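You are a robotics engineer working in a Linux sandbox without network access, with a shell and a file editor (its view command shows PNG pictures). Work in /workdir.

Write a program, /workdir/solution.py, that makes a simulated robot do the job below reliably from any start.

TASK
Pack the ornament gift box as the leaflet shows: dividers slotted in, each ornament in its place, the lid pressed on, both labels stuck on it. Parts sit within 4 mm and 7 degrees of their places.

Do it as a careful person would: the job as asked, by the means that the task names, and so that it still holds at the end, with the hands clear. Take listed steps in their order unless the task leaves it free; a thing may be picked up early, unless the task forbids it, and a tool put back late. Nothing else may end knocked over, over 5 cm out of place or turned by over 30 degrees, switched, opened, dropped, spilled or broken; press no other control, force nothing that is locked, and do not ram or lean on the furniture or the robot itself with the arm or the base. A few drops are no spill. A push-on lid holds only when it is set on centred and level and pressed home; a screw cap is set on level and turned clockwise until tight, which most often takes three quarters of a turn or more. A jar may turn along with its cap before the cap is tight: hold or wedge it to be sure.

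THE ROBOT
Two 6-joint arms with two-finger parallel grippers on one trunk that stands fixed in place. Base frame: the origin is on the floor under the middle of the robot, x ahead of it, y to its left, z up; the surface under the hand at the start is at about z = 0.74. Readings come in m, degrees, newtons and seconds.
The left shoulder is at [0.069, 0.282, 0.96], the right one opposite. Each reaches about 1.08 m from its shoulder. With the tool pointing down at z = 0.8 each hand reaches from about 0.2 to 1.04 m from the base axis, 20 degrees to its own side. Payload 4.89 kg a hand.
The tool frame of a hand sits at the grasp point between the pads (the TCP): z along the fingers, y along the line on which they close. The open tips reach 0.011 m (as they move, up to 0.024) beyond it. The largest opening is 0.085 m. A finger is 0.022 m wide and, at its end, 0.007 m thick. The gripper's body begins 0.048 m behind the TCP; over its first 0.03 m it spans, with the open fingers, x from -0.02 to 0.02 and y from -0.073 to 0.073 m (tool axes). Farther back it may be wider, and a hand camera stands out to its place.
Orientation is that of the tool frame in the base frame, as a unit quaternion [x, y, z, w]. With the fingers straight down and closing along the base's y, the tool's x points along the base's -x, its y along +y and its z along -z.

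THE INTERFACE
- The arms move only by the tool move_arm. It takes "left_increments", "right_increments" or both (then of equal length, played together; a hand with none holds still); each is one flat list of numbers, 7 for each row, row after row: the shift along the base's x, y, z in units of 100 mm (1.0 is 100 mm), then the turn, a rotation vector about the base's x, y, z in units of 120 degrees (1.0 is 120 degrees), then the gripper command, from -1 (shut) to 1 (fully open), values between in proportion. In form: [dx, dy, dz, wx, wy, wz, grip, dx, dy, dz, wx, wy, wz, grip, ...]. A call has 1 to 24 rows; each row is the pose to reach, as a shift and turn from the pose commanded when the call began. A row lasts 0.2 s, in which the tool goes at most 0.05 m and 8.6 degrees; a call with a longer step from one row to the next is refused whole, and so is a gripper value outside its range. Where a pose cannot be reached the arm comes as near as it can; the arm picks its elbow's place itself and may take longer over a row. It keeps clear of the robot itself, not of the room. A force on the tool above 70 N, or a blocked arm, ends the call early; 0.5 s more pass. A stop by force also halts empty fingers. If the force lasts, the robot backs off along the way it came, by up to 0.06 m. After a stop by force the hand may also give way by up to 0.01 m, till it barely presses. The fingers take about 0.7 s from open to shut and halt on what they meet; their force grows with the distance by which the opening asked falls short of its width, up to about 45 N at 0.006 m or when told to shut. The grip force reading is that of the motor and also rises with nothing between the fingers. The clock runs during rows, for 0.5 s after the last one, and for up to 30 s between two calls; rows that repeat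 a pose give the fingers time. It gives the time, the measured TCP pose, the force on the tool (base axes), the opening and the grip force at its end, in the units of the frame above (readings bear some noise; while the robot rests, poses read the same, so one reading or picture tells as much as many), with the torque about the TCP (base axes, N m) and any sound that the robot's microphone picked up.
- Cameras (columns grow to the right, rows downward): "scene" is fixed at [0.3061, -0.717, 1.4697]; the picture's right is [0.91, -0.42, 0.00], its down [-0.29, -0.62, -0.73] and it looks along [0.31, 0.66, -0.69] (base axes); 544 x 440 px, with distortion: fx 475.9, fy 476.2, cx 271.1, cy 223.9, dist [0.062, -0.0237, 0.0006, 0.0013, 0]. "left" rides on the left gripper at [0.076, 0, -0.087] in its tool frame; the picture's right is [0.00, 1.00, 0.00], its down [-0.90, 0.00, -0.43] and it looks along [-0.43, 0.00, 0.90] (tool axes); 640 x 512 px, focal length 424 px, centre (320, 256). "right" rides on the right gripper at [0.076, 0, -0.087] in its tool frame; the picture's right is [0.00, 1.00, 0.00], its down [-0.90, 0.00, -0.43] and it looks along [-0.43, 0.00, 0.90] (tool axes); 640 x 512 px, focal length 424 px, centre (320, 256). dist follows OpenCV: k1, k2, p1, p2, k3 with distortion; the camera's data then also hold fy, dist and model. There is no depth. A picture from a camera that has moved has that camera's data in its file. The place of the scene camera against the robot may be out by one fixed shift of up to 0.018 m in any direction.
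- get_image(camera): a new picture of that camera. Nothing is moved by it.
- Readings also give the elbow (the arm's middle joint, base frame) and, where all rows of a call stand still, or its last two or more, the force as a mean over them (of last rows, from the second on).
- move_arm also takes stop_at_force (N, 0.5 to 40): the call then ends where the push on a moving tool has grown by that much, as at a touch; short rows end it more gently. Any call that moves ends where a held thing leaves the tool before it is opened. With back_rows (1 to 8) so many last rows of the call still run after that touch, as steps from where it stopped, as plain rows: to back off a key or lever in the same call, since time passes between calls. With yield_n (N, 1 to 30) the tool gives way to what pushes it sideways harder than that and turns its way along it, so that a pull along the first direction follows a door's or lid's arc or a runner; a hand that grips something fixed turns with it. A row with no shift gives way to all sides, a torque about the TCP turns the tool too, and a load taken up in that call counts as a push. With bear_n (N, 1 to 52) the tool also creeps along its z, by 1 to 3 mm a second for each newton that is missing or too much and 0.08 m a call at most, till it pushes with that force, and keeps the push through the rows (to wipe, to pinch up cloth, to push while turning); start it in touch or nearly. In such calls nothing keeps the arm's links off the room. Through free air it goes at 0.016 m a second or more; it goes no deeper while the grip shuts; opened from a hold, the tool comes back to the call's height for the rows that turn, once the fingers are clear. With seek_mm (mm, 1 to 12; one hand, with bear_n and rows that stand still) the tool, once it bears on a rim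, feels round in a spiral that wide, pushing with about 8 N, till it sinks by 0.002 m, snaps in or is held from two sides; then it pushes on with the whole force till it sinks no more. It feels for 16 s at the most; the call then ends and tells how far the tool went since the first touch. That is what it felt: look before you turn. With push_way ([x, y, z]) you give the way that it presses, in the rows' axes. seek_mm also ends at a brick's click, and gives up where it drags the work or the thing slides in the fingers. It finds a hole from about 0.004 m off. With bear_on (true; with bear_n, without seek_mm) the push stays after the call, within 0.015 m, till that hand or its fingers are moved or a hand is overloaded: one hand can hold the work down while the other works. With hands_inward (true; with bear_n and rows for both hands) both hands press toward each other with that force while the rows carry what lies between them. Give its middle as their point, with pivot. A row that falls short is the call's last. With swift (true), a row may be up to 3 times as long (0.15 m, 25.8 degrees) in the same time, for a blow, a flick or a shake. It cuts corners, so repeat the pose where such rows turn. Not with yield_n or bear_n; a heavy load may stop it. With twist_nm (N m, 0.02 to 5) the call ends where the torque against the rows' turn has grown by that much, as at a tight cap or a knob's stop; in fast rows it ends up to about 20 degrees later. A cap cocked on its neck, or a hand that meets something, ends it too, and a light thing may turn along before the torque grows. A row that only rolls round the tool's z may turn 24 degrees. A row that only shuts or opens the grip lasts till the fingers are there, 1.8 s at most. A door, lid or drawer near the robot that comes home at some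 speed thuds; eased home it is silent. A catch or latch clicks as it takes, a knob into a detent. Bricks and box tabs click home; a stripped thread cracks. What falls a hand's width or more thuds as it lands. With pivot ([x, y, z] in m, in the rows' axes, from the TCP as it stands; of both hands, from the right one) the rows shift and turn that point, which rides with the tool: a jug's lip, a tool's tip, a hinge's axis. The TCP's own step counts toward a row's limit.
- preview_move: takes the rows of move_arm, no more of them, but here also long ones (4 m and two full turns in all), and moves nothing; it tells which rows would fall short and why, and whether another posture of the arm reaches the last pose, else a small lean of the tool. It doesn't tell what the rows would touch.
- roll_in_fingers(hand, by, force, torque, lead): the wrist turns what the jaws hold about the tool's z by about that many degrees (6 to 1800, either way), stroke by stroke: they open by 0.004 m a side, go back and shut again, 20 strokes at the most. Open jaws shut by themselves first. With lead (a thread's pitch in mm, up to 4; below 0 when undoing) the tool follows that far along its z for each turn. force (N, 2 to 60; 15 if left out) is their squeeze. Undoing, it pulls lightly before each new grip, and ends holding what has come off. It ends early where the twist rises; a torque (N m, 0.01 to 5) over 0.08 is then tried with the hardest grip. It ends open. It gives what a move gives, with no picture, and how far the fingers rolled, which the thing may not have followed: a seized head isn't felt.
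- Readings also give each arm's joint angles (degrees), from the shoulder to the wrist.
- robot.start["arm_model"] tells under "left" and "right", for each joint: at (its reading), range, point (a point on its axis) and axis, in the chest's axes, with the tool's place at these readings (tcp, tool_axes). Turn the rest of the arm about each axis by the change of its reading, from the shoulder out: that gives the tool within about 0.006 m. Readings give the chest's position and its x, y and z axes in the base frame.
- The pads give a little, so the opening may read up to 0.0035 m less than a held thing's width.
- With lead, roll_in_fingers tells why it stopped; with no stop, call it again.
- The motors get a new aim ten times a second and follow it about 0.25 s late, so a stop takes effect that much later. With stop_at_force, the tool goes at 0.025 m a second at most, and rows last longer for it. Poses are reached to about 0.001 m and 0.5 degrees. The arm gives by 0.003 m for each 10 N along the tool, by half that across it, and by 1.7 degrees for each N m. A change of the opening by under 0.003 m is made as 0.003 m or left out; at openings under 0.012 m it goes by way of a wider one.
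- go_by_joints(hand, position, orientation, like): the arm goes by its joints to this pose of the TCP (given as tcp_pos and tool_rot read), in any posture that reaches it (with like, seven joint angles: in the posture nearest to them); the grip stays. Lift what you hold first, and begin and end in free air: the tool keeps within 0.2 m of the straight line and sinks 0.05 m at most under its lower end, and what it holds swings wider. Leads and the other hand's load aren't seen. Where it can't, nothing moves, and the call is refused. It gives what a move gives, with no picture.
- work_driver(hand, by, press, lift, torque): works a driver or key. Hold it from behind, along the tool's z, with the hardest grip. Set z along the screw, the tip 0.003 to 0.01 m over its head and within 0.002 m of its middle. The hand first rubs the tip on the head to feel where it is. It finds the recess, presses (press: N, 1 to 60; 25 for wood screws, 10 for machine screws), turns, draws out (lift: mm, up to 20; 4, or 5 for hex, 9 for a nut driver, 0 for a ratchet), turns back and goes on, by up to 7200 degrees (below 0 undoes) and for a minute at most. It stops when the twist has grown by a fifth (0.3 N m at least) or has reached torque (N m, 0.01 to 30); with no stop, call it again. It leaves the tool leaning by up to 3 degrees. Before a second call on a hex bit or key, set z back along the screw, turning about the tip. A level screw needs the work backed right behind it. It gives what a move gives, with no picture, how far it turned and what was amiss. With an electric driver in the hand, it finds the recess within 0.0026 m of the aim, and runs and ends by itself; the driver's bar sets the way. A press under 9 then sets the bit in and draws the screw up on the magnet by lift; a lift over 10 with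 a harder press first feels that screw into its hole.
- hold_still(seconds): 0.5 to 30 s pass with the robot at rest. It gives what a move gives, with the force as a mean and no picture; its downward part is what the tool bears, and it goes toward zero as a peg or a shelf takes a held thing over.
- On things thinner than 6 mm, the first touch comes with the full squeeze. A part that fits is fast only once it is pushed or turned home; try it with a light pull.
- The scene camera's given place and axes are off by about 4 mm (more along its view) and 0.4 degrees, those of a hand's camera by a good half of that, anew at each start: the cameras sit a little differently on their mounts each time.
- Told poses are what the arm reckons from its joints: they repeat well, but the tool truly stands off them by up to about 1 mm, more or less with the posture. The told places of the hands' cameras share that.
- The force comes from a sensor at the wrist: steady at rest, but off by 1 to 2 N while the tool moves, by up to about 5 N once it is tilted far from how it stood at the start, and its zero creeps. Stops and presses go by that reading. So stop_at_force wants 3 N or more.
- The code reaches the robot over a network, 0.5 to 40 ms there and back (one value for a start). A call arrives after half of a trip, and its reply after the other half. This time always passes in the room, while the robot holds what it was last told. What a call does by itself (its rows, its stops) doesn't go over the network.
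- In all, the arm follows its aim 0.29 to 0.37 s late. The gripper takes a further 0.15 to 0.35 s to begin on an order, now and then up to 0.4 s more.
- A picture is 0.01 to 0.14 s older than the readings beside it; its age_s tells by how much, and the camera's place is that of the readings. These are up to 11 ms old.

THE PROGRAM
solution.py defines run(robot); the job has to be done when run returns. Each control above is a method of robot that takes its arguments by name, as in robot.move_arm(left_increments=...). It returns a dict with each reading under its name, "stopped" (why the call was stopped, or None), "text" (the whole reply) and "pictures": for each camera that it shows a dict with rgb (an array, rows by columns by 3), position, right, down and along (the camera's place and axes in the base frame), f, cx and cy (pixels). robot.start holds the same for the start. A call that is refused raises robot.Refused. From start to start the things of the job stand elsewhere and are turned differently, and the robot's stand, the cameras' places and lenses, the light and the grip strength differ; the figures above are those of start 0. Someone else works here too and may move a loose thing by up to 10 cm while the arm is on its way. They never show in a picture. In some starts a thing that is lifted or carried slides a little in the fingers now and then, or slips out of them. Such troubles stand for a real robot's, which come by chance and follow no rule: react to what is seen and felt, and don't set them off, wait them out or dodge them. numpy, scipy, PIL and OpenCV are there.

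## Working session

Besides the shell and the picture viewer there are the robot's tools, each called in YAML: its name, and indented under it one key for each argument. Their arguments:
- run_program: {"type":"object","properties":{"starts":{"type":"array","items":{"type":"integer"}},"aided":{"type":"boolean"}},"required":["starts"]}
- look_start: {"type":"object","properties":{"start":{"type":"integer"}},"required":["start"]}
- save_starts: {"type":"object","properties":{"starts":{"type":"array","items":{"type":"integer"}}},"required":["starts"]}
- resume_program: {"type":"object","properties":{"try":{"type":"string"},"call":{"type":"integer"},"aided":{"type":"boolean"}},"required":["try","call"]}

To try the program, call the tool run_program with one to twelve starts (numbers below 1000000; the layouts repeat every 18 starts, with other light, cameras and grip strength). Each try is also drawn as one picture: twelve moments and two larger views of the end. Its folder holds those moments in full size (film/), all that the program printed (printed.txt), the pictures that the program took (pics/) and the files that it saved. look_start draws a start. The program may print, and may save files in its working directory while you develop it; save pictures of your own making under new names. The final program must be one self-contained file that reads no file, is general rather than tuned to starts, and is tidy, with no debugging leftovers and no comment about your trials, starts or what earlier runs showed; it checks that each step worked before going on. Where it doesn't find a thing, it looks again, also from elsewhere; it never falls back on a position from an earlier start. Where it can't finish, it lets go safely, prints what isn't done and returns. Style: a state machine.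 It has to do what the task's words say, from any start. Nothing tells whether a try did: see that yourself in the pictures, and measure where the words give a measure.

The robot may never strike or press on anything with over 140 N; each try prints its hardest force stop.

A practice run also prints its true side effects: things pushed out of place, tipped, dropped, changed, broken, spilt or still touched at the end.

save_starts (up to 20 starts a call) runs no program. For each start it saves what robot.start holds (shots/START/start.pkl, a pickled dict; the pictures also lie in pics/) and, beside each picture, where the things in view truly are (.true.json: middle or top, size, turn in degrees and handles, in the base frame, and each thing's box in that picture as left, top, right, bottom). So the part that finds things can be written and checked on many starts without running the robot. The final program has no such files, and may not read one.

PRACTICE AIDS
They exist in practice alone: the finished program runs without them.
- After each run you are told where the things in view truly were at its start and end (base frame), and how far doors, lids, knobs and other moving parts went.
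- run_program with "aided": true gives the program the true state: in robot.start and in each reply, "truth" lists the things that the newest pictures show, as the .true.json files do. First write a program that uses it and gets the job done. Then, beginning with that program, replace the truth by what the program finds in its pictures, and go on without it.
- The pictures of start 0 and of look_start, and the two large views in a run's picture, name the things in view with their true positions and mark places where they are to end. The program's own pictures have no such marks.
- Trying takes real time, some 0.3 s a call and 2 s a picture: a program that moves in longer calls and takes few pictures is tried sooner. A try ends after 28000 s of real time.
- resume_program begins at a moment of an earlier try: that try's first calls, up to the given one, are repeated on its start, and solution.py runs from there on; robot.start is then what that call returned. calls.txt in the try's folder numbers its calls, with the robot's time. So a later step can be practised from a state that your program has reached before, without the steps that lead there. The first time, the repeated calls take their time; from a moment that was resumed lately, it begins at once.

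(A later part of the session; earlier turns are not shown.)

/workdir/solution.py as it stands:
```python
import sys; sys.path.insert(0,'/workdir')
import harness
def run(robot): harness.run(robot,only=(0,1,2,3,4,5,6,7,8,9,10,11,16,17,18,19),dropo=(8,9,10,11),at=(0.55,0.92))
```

View /workdir/runs/108_start123/film.png

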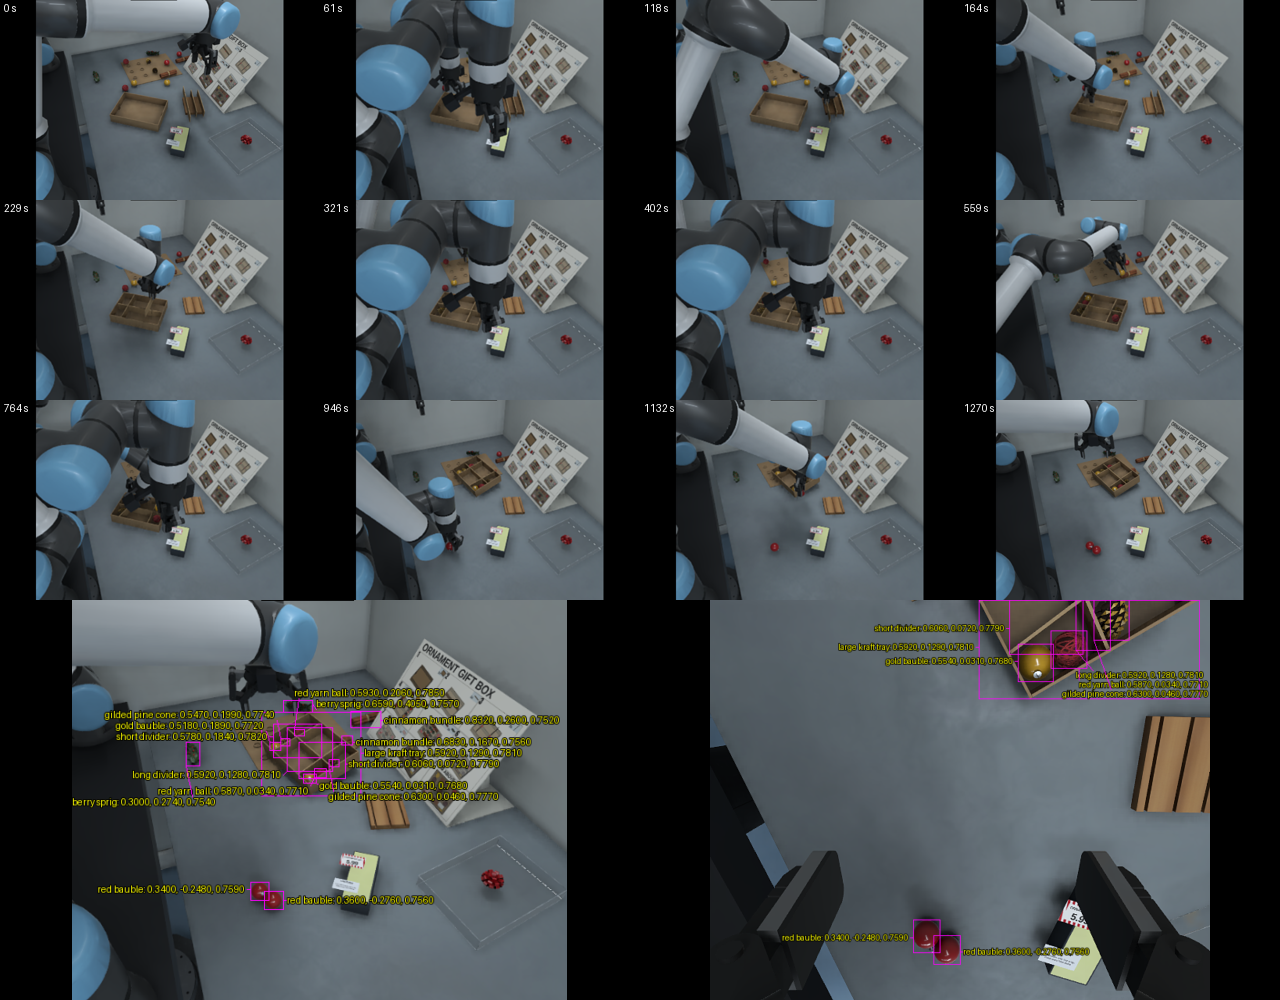

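```bash
cd /workdir; cat src/40_bench.py; for s in 124 128 129 130 132; do echo "== $s"; sed -n '/^#8 /,/^#16/p' runs/108_start$s/log.txt | grep -v "recover>\|check>find\|search>find\|heard\|place>check" | sed 's/cpu [0-9]* *//; s/trayerr \[[^]]*\]//' | cut -c1-120 | uniq -f 2; done
```

```text
# ------------------------------------------------------------------ the workplace

CRUISE = 0.88
OPEN = 0.085
WORLD = Frame(np.zeros(3), 0.0)


def block(frame, middle, half, rounding=0.0, rise=0.0):
    """An obstacle: a box with rounded edges, its +x end raised by `rise` degrees."""
    return np.r_[frame.place(middle), (spin(frame.yaw) @ turn([0.0, -rise, 0.0])).ravel(), half, rounding]


def clearance(blocks, spheres):
    """The least gap between some blocks and some spheres."""
    if spheres is None:
        return -np.inf
    local = (spheres[:, :3] - blocks[:, None, :3]) @ blocks[:, 3:12].reshape(-1, 3, 3)
    beyond = np.abs(local) - blocks[:, None, 12:15]
    distance = np.linalg.norm(np.maximum(beyond, 0), axis=-1) + np.minimum(beyond.max(-1), 0)
    return float((distance - blocks[:, 15:] - spheres[:, 3]).min())


class Bench:
    """The two arms and all that is known of the table."""
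    SURVEY = [("right", 0.55, -0.36), ("left", 0.48, 0.3), ("left", 0.86, 0.3),
              ("right", 0.88, -0.36), ("right", 0.82, -0.03), ("right", 0.48, -0.03)]
    # Heights at which to cross the table, each with how far the hand is drawn in on the way up.
    WAYS_UP = [(CRUISE, 0), (CRUISE, 0.03), (CRUISE, 0.07), (0.95, 0), (0.95, 0.1), (1.03, 0.18)]

    def __init__(self, robot):
        self.arms = {name: Arm(robot, name) for name in ("left", "right")}
        self.arm = self.arms["right"]       # the one at work
        self.arm.partner, self.arms["left"].partner = self.arms["left"], self.arm
        self.tray = self.rack = self.leaflet = self.dispenser = self.lid = self.left_wall = None
        self.racked = list(RACK)
        self.slotted = []                   # half length and place of the dividers in the tray
        self.things = []                    # ornaments that are not packed
        self.packed = []                    # places in the tray that are filled
        self.views = []                     # of the last survey
        self.surveys = 0
        self.label_turn = None              # which way round the labels go on

    # ---- obstacles

    def leaflet_block(self):
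        return block(self.leaflet, LEAFLET_RISE / 2 + (0.05, 0, -0.031), (0.157, 0.212, 0.06), rise=58.3)

    def room(self, arm, other_at=None):
        """The tall obstacles for an arm; the other arm is parked unless its pose is given."""
        other = arm.partner
        spheres = other.spheres(other_at or other.park, 0.0)
        return np.array([block(WORLD, (0.0, 0, 0.4), (0.15, 0.6, 0.41)), self.leaflet_block(),
                         block(WORLD, (0.6, self.left_wall + 0.5, 1), (1, 0.5, 1)),
                         block(self.leaflet, (0.7, 0, 0), (0.5, 1, 1))]
                        + [block(WORLD, s[:3], (0, 0, 0), s[3]) for s in spheres if s[3] > 0.01])

    def boxes(self, but=None):
        """Frame, middle and half sizes of the rack, the tray's floor and walls, and the dividers that stand in them."""
        rack = [(self.rack, (0, 0, -0.035), (0.053, 0.044, 0.007))]
        rack += [(self.rack, (0, slot[1], -0.018), (slot[0], 0.0015, 0.018)) for slot in self.racked if slot is not but]
        tray = [(self.tray, (0, 0, -0.042), (0.112, 0.082, 0.001))]
        tray += [(self.tray, (x, 0, -0.022), (0.0015, 0.082, 0.022)) for x in (-0.1105, 0.1105)]
        tray += [(self.tray, (0, y, -0.022), (0.112, 0.0015, 0.022)) for y in (-0.0805, 0.0805)]
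        tray += [(self.in_tray(place), (0, 0, -0.018), (half, 0.0015, 0.018)) for half, place in self.slotted]
        return rack * (but is not self.rack) + tray * (but is not self.tray)

    def clutter(self, but=None, level=TABLE):
        """The table, taken to be at that level, and the low things on it."""
        blocks = [block(WORLD, (0.6, 0, level - 0.101), (1, 1, 0.1)),
                  block(self.dispenser, (-0.012, 0, -0.02), (0.04, 0.06, 0.02))]
        blocks += [block(*box) for box in self.boxes(but)]
        if self.lid and self.lid is not but:
            blocks += [block(self.lid, (0, 0, -0.015), (0.114, 0.084, 0.015)),
                       block(self.lid, (0, 0, 0), (0, 0, 0), 0.024)]
        for thing in self.things + [Thing(kind, self.in_tray(place)) for kind, place in self.packed]:
            half_length, radius = SHAPES[thing.kind].half[:2]
            core = 0.0 if thing.kind in BALLS else max(half_length - 0.75 * radius, 0.0)
            if thing is not but:
                blocks.append(block(thing.frame, (0, 0, 0), (core, 0, 0), radius))
        return np.array(blocks)

    def is_over_tray(self, point, margin=0.0):
        return bool((np.abs(self.tray.local(point)[:2]) < np.add((0.112, 0.082), margin)).all())

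    def in_tray(self, place):
        """The frame at (x, y, height over the tray's floor, yaw) of the tray."""
        return Frame(at_height(self.tray.place((place[0], place[1], 0.0)), FLOOR + place[2]), self.tray.yaw + place[3])

    # ---- moving

    def route(self, arm, goal, blocks, start=None):
        """Poses that take an arm clear over the table to a goal; None if there are none."""
        start = start or arm.pose

        def gap(pose):
            return clearance(blocks, arm.spheres(pose, arm.asked))

        def is_free(a, b):
            return all(gap(pose) >= least for pose in steps_between(a, b, 0.025, 15))

        def ways_up(pose):
            raised = [pose.at_height(max(pose.pos[2], z)).shifted(-pull * heading(arm.outward(pose.pos)))
                      for z, pull in self.WAYS_UP]
            return (top for top in raised if is_free(pose, top))

        least = min(0.0, gap(goal), max(gap(start), -0.05)) - MM
        if least == -np.inf:
            return None
        for via in ([], [arm.park.at_height(0.98).shifted((0.1, -0.1 * arm.side, 0))]):
            for first in ways_up(start):
                for last in ways_up(goal):
                    path = [first, *via, last]
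                    if all(is_free(a, b) for a, b in zip(path, path[1:])):
                        return path + [goal]
        return None

    def make_way(self, arm):
        """Parks the other arm."""
        other = arm.partner
        if length(other.pose.pos - other.park.pos) > 0.01:
            self.travel(other, other.park, arm.pose)

    def travel(self, arm, goal, other_at=None, **options):
        """Takes an arm to a pose, after parking the other one unless that stays at `other_at`."""
        if other_at is None:
            self.make_way(arm)
        self.arm = arm
        path = self.route(arm, goal, np.vstack([self.room(arm, other_at), self.clutter()]))
        if path is None:
            raise Trouble(f"the {arm.name} arm has no free way")
        arm.go(*path, **options)

    def is_free(self, arm, poses, opening, blocks):
        return all(clearance(blocks, arm.spheres(pose, opening)) >= 0 for pose in poses)

    def nearer_first(self, point):
        return sorted(self.arms.values(), key=lambda arm: length(arm.base - point) - 0.1 * (arm is self.arm))

    # ---- looking

    def viewpoints(self, arm, point, distance, slant=0.0, yaws=None):
        """Free poses from which an arm sees a point; first those that look down at it with that slant."""
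        blocks = np.vstack([self.room(arm), self.clutter()])
        yaws = arm.outward(point) + span(150, 30) if yaws is None else yaws
        choices = [(abs(25 + pitch - slant) + 0.06 * abs(yaw - arm.pose.yaw), yaw, pitch)
                   for yaw in yaws for pitch in (-22, -10, 0, 12, 25, 38)]
        for _, yaw, pitch in sorted(choices):
            pose = arm.unwound(aimed(point, yaw, distance, pitch * heading(yaw)))
            if self.is_free(arm, [pose], OPEN, blocks):
                yield pose

    def look_at(self, point, distance=0.22, arm=None, **options):
        """A close picture of a point, taken with an empty hand."""
        for arm in [arm] if arm else self.nearer_first(point):
            for pose in self.viewpoints(arm, point, distance, **options):
                if self.route(arm, pose, self.room(arm)):
                    self.travel(arm, pose, opening=OPEN, rest=2)
                    return arm.look()
        raise Trouble("no arm can look there")

    def look_round(self, point, turned=0.0):
        """Slanting pictures of a point from four sides, as far as the arms can go."""
        arm, views = self.nearer_first(point)[0], []
        for yaw in arm.outward(point) + wrap(turned, 90) / 2 + np.array([-135, -45, 45, 135]):
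            with suppress(Trouble):
                views.append(self.look_at(point, 0.32, arm, slant=28, yaws=yaw + span(30, 15)))
        return views

    def survey(self):
        """Pictures of the whole table from high up, each time from somewhat other places."""
        shift = 0.05 * heading(140 * self.surveys) * (self.surveys > 0)
        views = {name: [] for name in self.arms}
        for arm in (self.arm, self.arm.partner):
            if self.rack:
                self.travel(arm, arm.park, arm.partner.pose)
            arm.go(arm.pose.at_height(max(arm.pose.pos[2], 1.08)), opening=0.0 if self.surveys % 2 else OPEN)
        for (name, x, y), (next_name, *_) in zip(self.SURVEY, self.SURVEY[1:] + self.SURVEY[1:2]):
            arm, target = self.arms[name], (x, y, TABLE) + shift * (1, 0.4, 0)
            poses = [aimed(target, 0.0, 0.48, (lean, 0.0, 0.0)) for lean in range(-20, 20, 4)]
            arm.go(next(pose for pose in poses if arm.joints(pose.raised(0.01))), rest=2)
            views[name].append(arm.look())
            if name != next_name:
                arm.go(arm.park)
        for name, arm in self.arms.items():
            arm.grey = table_grey(views[name]) if arm.grey is None else arm.grey
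            for view in views[name]:
                view.grey = arm.grey
        self.views = views["right"] + views["left"]
        self.surveys += 1

    def is_on_table(self, pos, view):
        """Not if what is seen there is printed on the leaflet or off the table."""
        sight = np.c_[np.linspace(view.pos, pos, 40), np.zeros(40)]
        return (clearance(self.leaflet_block()[None], sight) > 0 and pos[1] < self.left_wall
                and -0.62 < self.leaflet.local(pos)[0] < 0.2)

    def is_ornament(self, thing, view):
        """Not if it is the lid's bow or already packed."""
        pos = thing.frame.pos
        taken = [self.in_tray(place).pos for _, place in self.packed]
        taken += [view.on_level(view.project(self.lid.pos + 0.012 * UP), pos[2])] if self.lid else []
        return self.is_on_table(pos, view) and all(length(flat(pos - p)) > 0.02 for p in taken)

    def note(self, view):
        """Brings the list of ornaments up to date with a picture."""
        spotted = [thing for thing in spot_ornaments(view) if self.is_ornament(thing, view)]

        def same(a, b):
            reach = SHAPES[a.kind].half[0] * (0.8 if max(a.blur, b.blur) > 1 else 0.3) + 0.012
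            return SHAPES[a.kind].colour == SHAPES[b.kind].colour and length(flat(a.frame.pos - b.frame.pos)) < reach

        for old in list(self.things):
            new = next((thing for thing in spotted if same(old, thing)), None)
            if new and new.blur > old.blur + 0.1:
                spotted.remove(new)
            elif new or (view.sees(old.extent()).all() and length(view.pos - old.frame.pos) < old.blur + 0.1):
                self.things.remove(old)
        self.things += spotted

    def track_tray(self, *views, reach=0.005):
        """Measures the tray anew; False unless the pictures show it about where it was."""
        _, frame = home_in(views, TRAY_FINE, self.tray, reach, 400 * reach)
        share, frame = fit_outline(views, TRAY_FINE, frame, both_ways=True)
        if share > 0.3:
            self.tray = frame
        return share > 0.3

    def measure_tray(self, arm):
        """Measures the tray from straight above, with an empty hand."""
        if not self.track_tray(self.look_at(self.tray.pos, 0.28, arm, slant=10)):
            self.refind_tray(arm)

    def refind_tray(self, arm):
        """Looks for the tray round its last place, with whatever the hand holds."""
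        views = []
        for pose in itertools.islice(self.viewpoints(arm, self.tray.pos, 0.36, slant=15), 0, 8, 4):
            self.travel(arm, pose, rest=2)
            views.append(arm.look())
        spots = self.tray.pos + corners(span(0.14, 0.01), span(0.14, 0.01), (0.0,))
        score, frame = scan(views, TRAY_ROUGH, spots, self.tray.yaw + span(85, 5), 0.01)
        share, frame = fit_outline(views, TRAY_FINE, home_in(views, TRAY_FINE, frame, 0.004, 2.0)[1])
        if score + share < 0.5:
            raise Trouble("the tray is not to be seen")
        self.tray = frame

    def free_spots(self):
        """Bare places on the table where a thing can be put down for a while."""
        nearest = max(0.34, self.leaflet.pos[0] - 0.52)
        spots = corners(np.arange(nearest, 0.85, 0.03), np.arange(-0.4, 0.4, 0.03), (TABLE,))
        around = corners(span(0.045, 0.015), span(0.045, 0.015), (0.0,))
        blocks = np.vstack([self.clutter()[1:], self.leaflet_block()])
        bare = []
        for spot in spots:
            kraft = [v.lookup(v.colours["kraft"], v.project(spot + around)).mean()
                     for v in self.views if v.sees(spot + around).all()]
            gap = clearance(blocks, np.r_[spot + 0.015 * UP, 0.0][None])
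            if kraft and min(kraft) < 0.03 and gap > 0.065:
                bare.append((length(spot - self.tray.pos) - 4 * min(gap, 0.1), tuple(spot)))
        return [np.array(spot) for _, spot in sorted(bare)]
== 124
#8 the first gold bauble  @223 t=437
   find>pick @225 
the first gold bauble: test drop 0.56
   find>pick @241 DROPPED at [  14.3 -241.   -24. ] e1.4 t12
   pick>place @249 left lean 37 yaw 20 open 51 w 34.8 
   check>done @257 err [-1.1 -2.3  0. ] seen 2.5 0.0  TRUE [ 0.5 -0.8  0. ] tilt 50
#9 the second gold bauble  @257 t=488
   find>pick @259 
the second gold bauble: test drop 0.74
   find>pick @284 DROPPED at [-107.7 -153.7  -28. ] e4.3 t130
   pick>set_aside @292 left lean 22 yaw -150 open 51 w 34.8 ASIDE
   set_aside>find @296 
   find>pick @303 DROPPED at [ 31.1 185.9 -26. ] e2.8 t71
   pick>place @312 right lean 26 yaw 10 open 51 w 34.8 
   check>done @320 err [ 0.3 -2.   0. ] seen 2.0 0.0  TRUE [-0.4 -1.8  0. ] tilt 46
#10 the first red bauble  @320 t=610
   find>pick @323 
the first red bauble: test drop 0.84
   find>pick @343 DROPPED at [  5.8  61.4 -23. ] e3.6 t112
   pick>set_aside @351 left lean 0 yaw 90 open 51 w 34.8 ASIDE
   set_aside>find @356 
   find>pick @366 DROPPED at [ 35.4 188.6 -27. ] e3.6 t112
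   pick>set_aside @374 right lean 0 yaw 61 open 51 w 34.8 ASIDE
   set_aside>find @378 
   find>pick @383 DROPPED at [  19.5 -179.7  -26. ] e3.4 t67
   pick>place @392 right lean 35 yaw -35 open 51 w 34.8 
   check>done @400 err [ 0.1 -1.9  0. ] seen 1.9 0.0  TRUE [ 2. -2.  0.] tilt 33
#11 the second red bauble  @400 t=767
   find>pick @403 
the second red bauble: test drop 0.90
   find>pick @429 DROPPED at [-110.3 -127.3  -28. ] e3.8 t130
   pick>set_aside @437 left lean 22 yaw -151 open 51 w 34.8 ASIDE
   set_aside>find @441 
   find>pick @448 DROPPED at [ 30.8 187.7 -25. ] e2.4 t65
   pick>place @457 right lean 19 yaw -28 open 51 w 34.8 
   check>done @465 err [-1.  -1.8  0. ] seen 2.1 0.0  TRUE [-2.9 -0.9  0. ] tilt 48
#16 straightening the first gold bauble  @465 t=893
== 128
#8 the first gold bauble  @222 t=430
   find>pick @224 
the first gold bauble: test drop 0.67
   find>pick @240 DROPPED at [ 88.8 -98.8 -24. ] e1.9 t33
   pick>find @242 left lean 0 yaw 89 open 51 w 85.3 ASIDE
   find>pick @244 DROPPED at [ 88.8 -98.8 -24. ] e1.7 t33
   pick>set_aside @252 left lean 0 yaw 90 open 51 w 34.8 ASIDE
   set_aside>find @257 
   find>pick @259 DROPPED at [ -31.3 -197.8  -20. ] e4.6 t0
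   pick>place @268 left lean 48 yaw -29 open 51 w 34.8 
   check>done @276 err [-1.1 -1.4  0. ] seen 1.8 0.0  TRUE [ 0.3 -0.4  0. ] tilt 49
#9 the second gold bauble  @276 t=522
   find>pick @279 
the second gold bauble: test drop 0.85
   find>search @293 DROPPED at [ 86.1 -59.6 -21. ] e247.8 t49
#10 the first red bauble  @350 t=643
   find>pick @352 
the first red bauble: test drop 0.67
   find>pick @370 DROPPED at [-140.6 -489.4  -28. ] e4.2 t131
   pick>set_aside @378 left lean 48 yaw -30 open 51 w 34.4 ASIDE
   set_aside>find @383 
   find>pick @391 DROPPED at [ 94.  191.3 -26. ] e3.8 t71
   pick>place @399 right lean 26 yaw 137 open 51 w 34.8 
   check>done @408 err [ 0.2 -2.1  0. ] seen 2.1 0.0  TRUE [ 2.9 -2.5  0. ] tilt 47
#11 the second red bauble  @408 t=748
   find>search @408 
the second red bauble: test drop 0.83
   find>pick @453 DROPPED at [-125.6 -156.2  -28. ] e4.1 t130
   pick>set_aside @461 left lean 12 yaw 59 open 51 w 34.8 ASIDE
   set_aside>find @466 
   find>pick @476 DROPPED at [ 97.7 189.4 -26. ] e2.8 t79
   pick>place @485 right lean 34 yaw 8 open 51 w 34.8 
   check>done @493 err [ 1.  -0.7  0. ] seen 1.2 0.0  TRUE [-0.7 -0.7  0. ] tilt 46
#16 straightening the first gold bauble  @493 t=899
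== 129
#8 the first gold bauble  @227 t=441
   find>pick @229 
the first gold bauble: test drop 0.85
   find>pick @245 DROPPED at [  77.7 -110.4  -25. ] e1.5 t40
   pick>set_aside @253 left lean 0 yaw 0 open 51 w 34.9 ASIDE
   set_aside>find @258 
   find>pick @264 DROPPED at [-210.7  110.5  -25. ] e0.5 t39
   pick>place @272 right lean 13 yaw 43 open 51 w 34.9 
   check>done @281 err [1.9 1.  0. ] seen 2.1 0.0  TRUE [ 3.6 -0.   0. ] tilt 54
#9 the second gold bauble  @281 t=539
   find>pick @284 
the second gold bauble: test drop 0.65
   find>pick @302 DROPPED at [  82.3 -142.2  -25. ] e1.6 t44
   pick>place @310 left lean 11 yaw -25 open 51 w 34.9 
   check>done @318 err [-0.4 -0.6  0. ] seen 0.7 0.0  TRUE [-2.7 -1.1  0. ] tilt 49
#10 the first red bauble  @318 t=605
   find>pick @320 
the first red bauble: test drop 0.58
   find>pick @342 DROPPED at [131.   55.4 -28. ] e4.9 t130
   pick>find @345 left lean 40 yaw 91 open 51 w 85.3 ASIDE
   find>pick @358 DROPPED at [  90.5 -221.4  -28. ] e3.9 t123
   pick>set_aside @366 left lean 22 yaw -179 open 51 w 34.9 ASIDE
   set_aside>find @370 
   find>pick @374 DROPPED at [207.4  44.7 -25. ] e2.1 t63
   pick>place @382 left lean 18 yaw -164 open 51 w 34.9 
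   check>done @390 err [ 0.4 -1.4  0. ] seen 1.5 0.0  TRUE [ 2.1 -1.2  0. ] tilt 46
#11 the second red bauble  @390 t=735
   find>pick @398 
the second red bauble: test drop 0.59
   find>search @413 DROPPED at [ 85.3  61.4 -21. ] e48.7 t48
#16 straightening the first gold bauble  @470 t=871
== 130
#8 the first gold bauble  @226 t=452
   find>pick @228 
the first gold bauble: test drop 0.88
   find>check @244 DROPPED at [ 92.7 -59.2 -22. ] e3.9 t81
   check>done @246 err [7.8 1.6 0. ] seen 8.0 0.0  TRUE [ 9.2 -2.7  0. ] tilt 81
#9 the second gold bauble  @246 t=482
   find>pick @248 
the second gold bauble: test drop 0.64
   find>find @264 DROPPED at [ 93.2 -59.3 -22. ] e149.8 t80
#10 the first red bauble  @321 t=602
   find>pick @323 
the first red bauble: test drop 0.84
   find>pick @341 DROPPED at [267.6  29.7 -24. ] e2.4 t130
   pick>set_aside @349 left lean 22 yaw -91 open 51 w 34.8 ASIDE
   set_aside>find @353 
   find>pick @360 DROPPED at [   5.6 -184.   -25. ] e3.0 t63
   pick>place @369 right lean 17 yaw 15 open 51 w 34.8 
   check>done @377 err [-1.  -2.7  0. ] seen 2.9 0.0  TRUE [-0.3 -1.2  0. ] tilt 48
#11 the second red bauble  @377 t=711
   find>pick @380 
the second red bauble: test drop 0.71
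   find>pick @407 DROPPED at [-37.4  37.  -21. ] e4.2 t54
   pick>set_aside @416 left lean 12 yaw 59 open 43 w 34.0 ASIDE
      ! 417 stopped in row 11 (left hand): the held thing left the tool; the commanded pose is now the w 32.4
the second red bauble: the left arm stopped in row 11 (left hand): the held thing left the tool
   find>pick @423 DROPPED at [-34.9 -61.3 -24. ] e2.4 t129
   pick>make_room @423 left lean 12 yaw 59 open 43 w 85.3 ASIDE
   make_room>find @428 
   find>pick @441 DROPPED at [-26.7 -49.2 -23. ] e3.5 t108
   pick>set_aside @449 left lean 32 yaw -91 open 43 w 34.0 ASIDE
   set_aside>find @453 
   find>pick @463 DROPPED at [   6.9 -186.5  -28. ] e3.5 t116
   pick>set_aside @471 right lean 12 yaw 120 open 51 w 34.8 ASIDE
   set_aside>find @476 
   find>pick @481 DROPPED at [ 59.3 178.7 -25. ] e2.7 t65
   pick>place @489 left lean 20 yaw -96 open 51 w 34.8 
   check>done @498 err [-0.7  0.2  0. ] seen 0.7 0.0  TRUE [-3.3 -0.8  0. ] tilt 46
#16 straightening the first gold bauble  @498 t=1001
== 132
#8 the first gold bauble  @234 t=452
   find>pick @236 
the first gold bauble: test drop 0.67
   find>pick @252 DROPPED at [ 103.2 -123.7  -24. ] e2.0 t27
   pick>place @260 left lean 27 yaw -71 open 51 w 34.8 
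   check>done @268 err [-0. -1.  0.] seen 1.0 0.0  TRUE [ 1.6 -0.3  0. ] tilt 48
#9 the second gold bauble  @268 t=504
   find>pick @270 
the second gold bauble: test drop 0.84
   find>search @284 DROPPED at [ 86.3 -61.2 -21. ] e250.1 t48
#10 the first red bauble  @343 t=629
   find>pick @345 
the first red bauble: test drop 0.88
   find>pick @361 DROPPED at [ 132.7 -405.5  -24. ] e0.8 t0
   pick>place @369 left lean 49 yaw 0 open 51 w 34.8 
   check>done @377 err [0.8 0.7 0. ] seen 1.1 0.0  TRUE [ 3.7 -0.4  0. ] tilt 58
#11 the second red bauble  @377 t=687
   find>search @377 
#16 straightening the first gold bauble  @434 t=779
```

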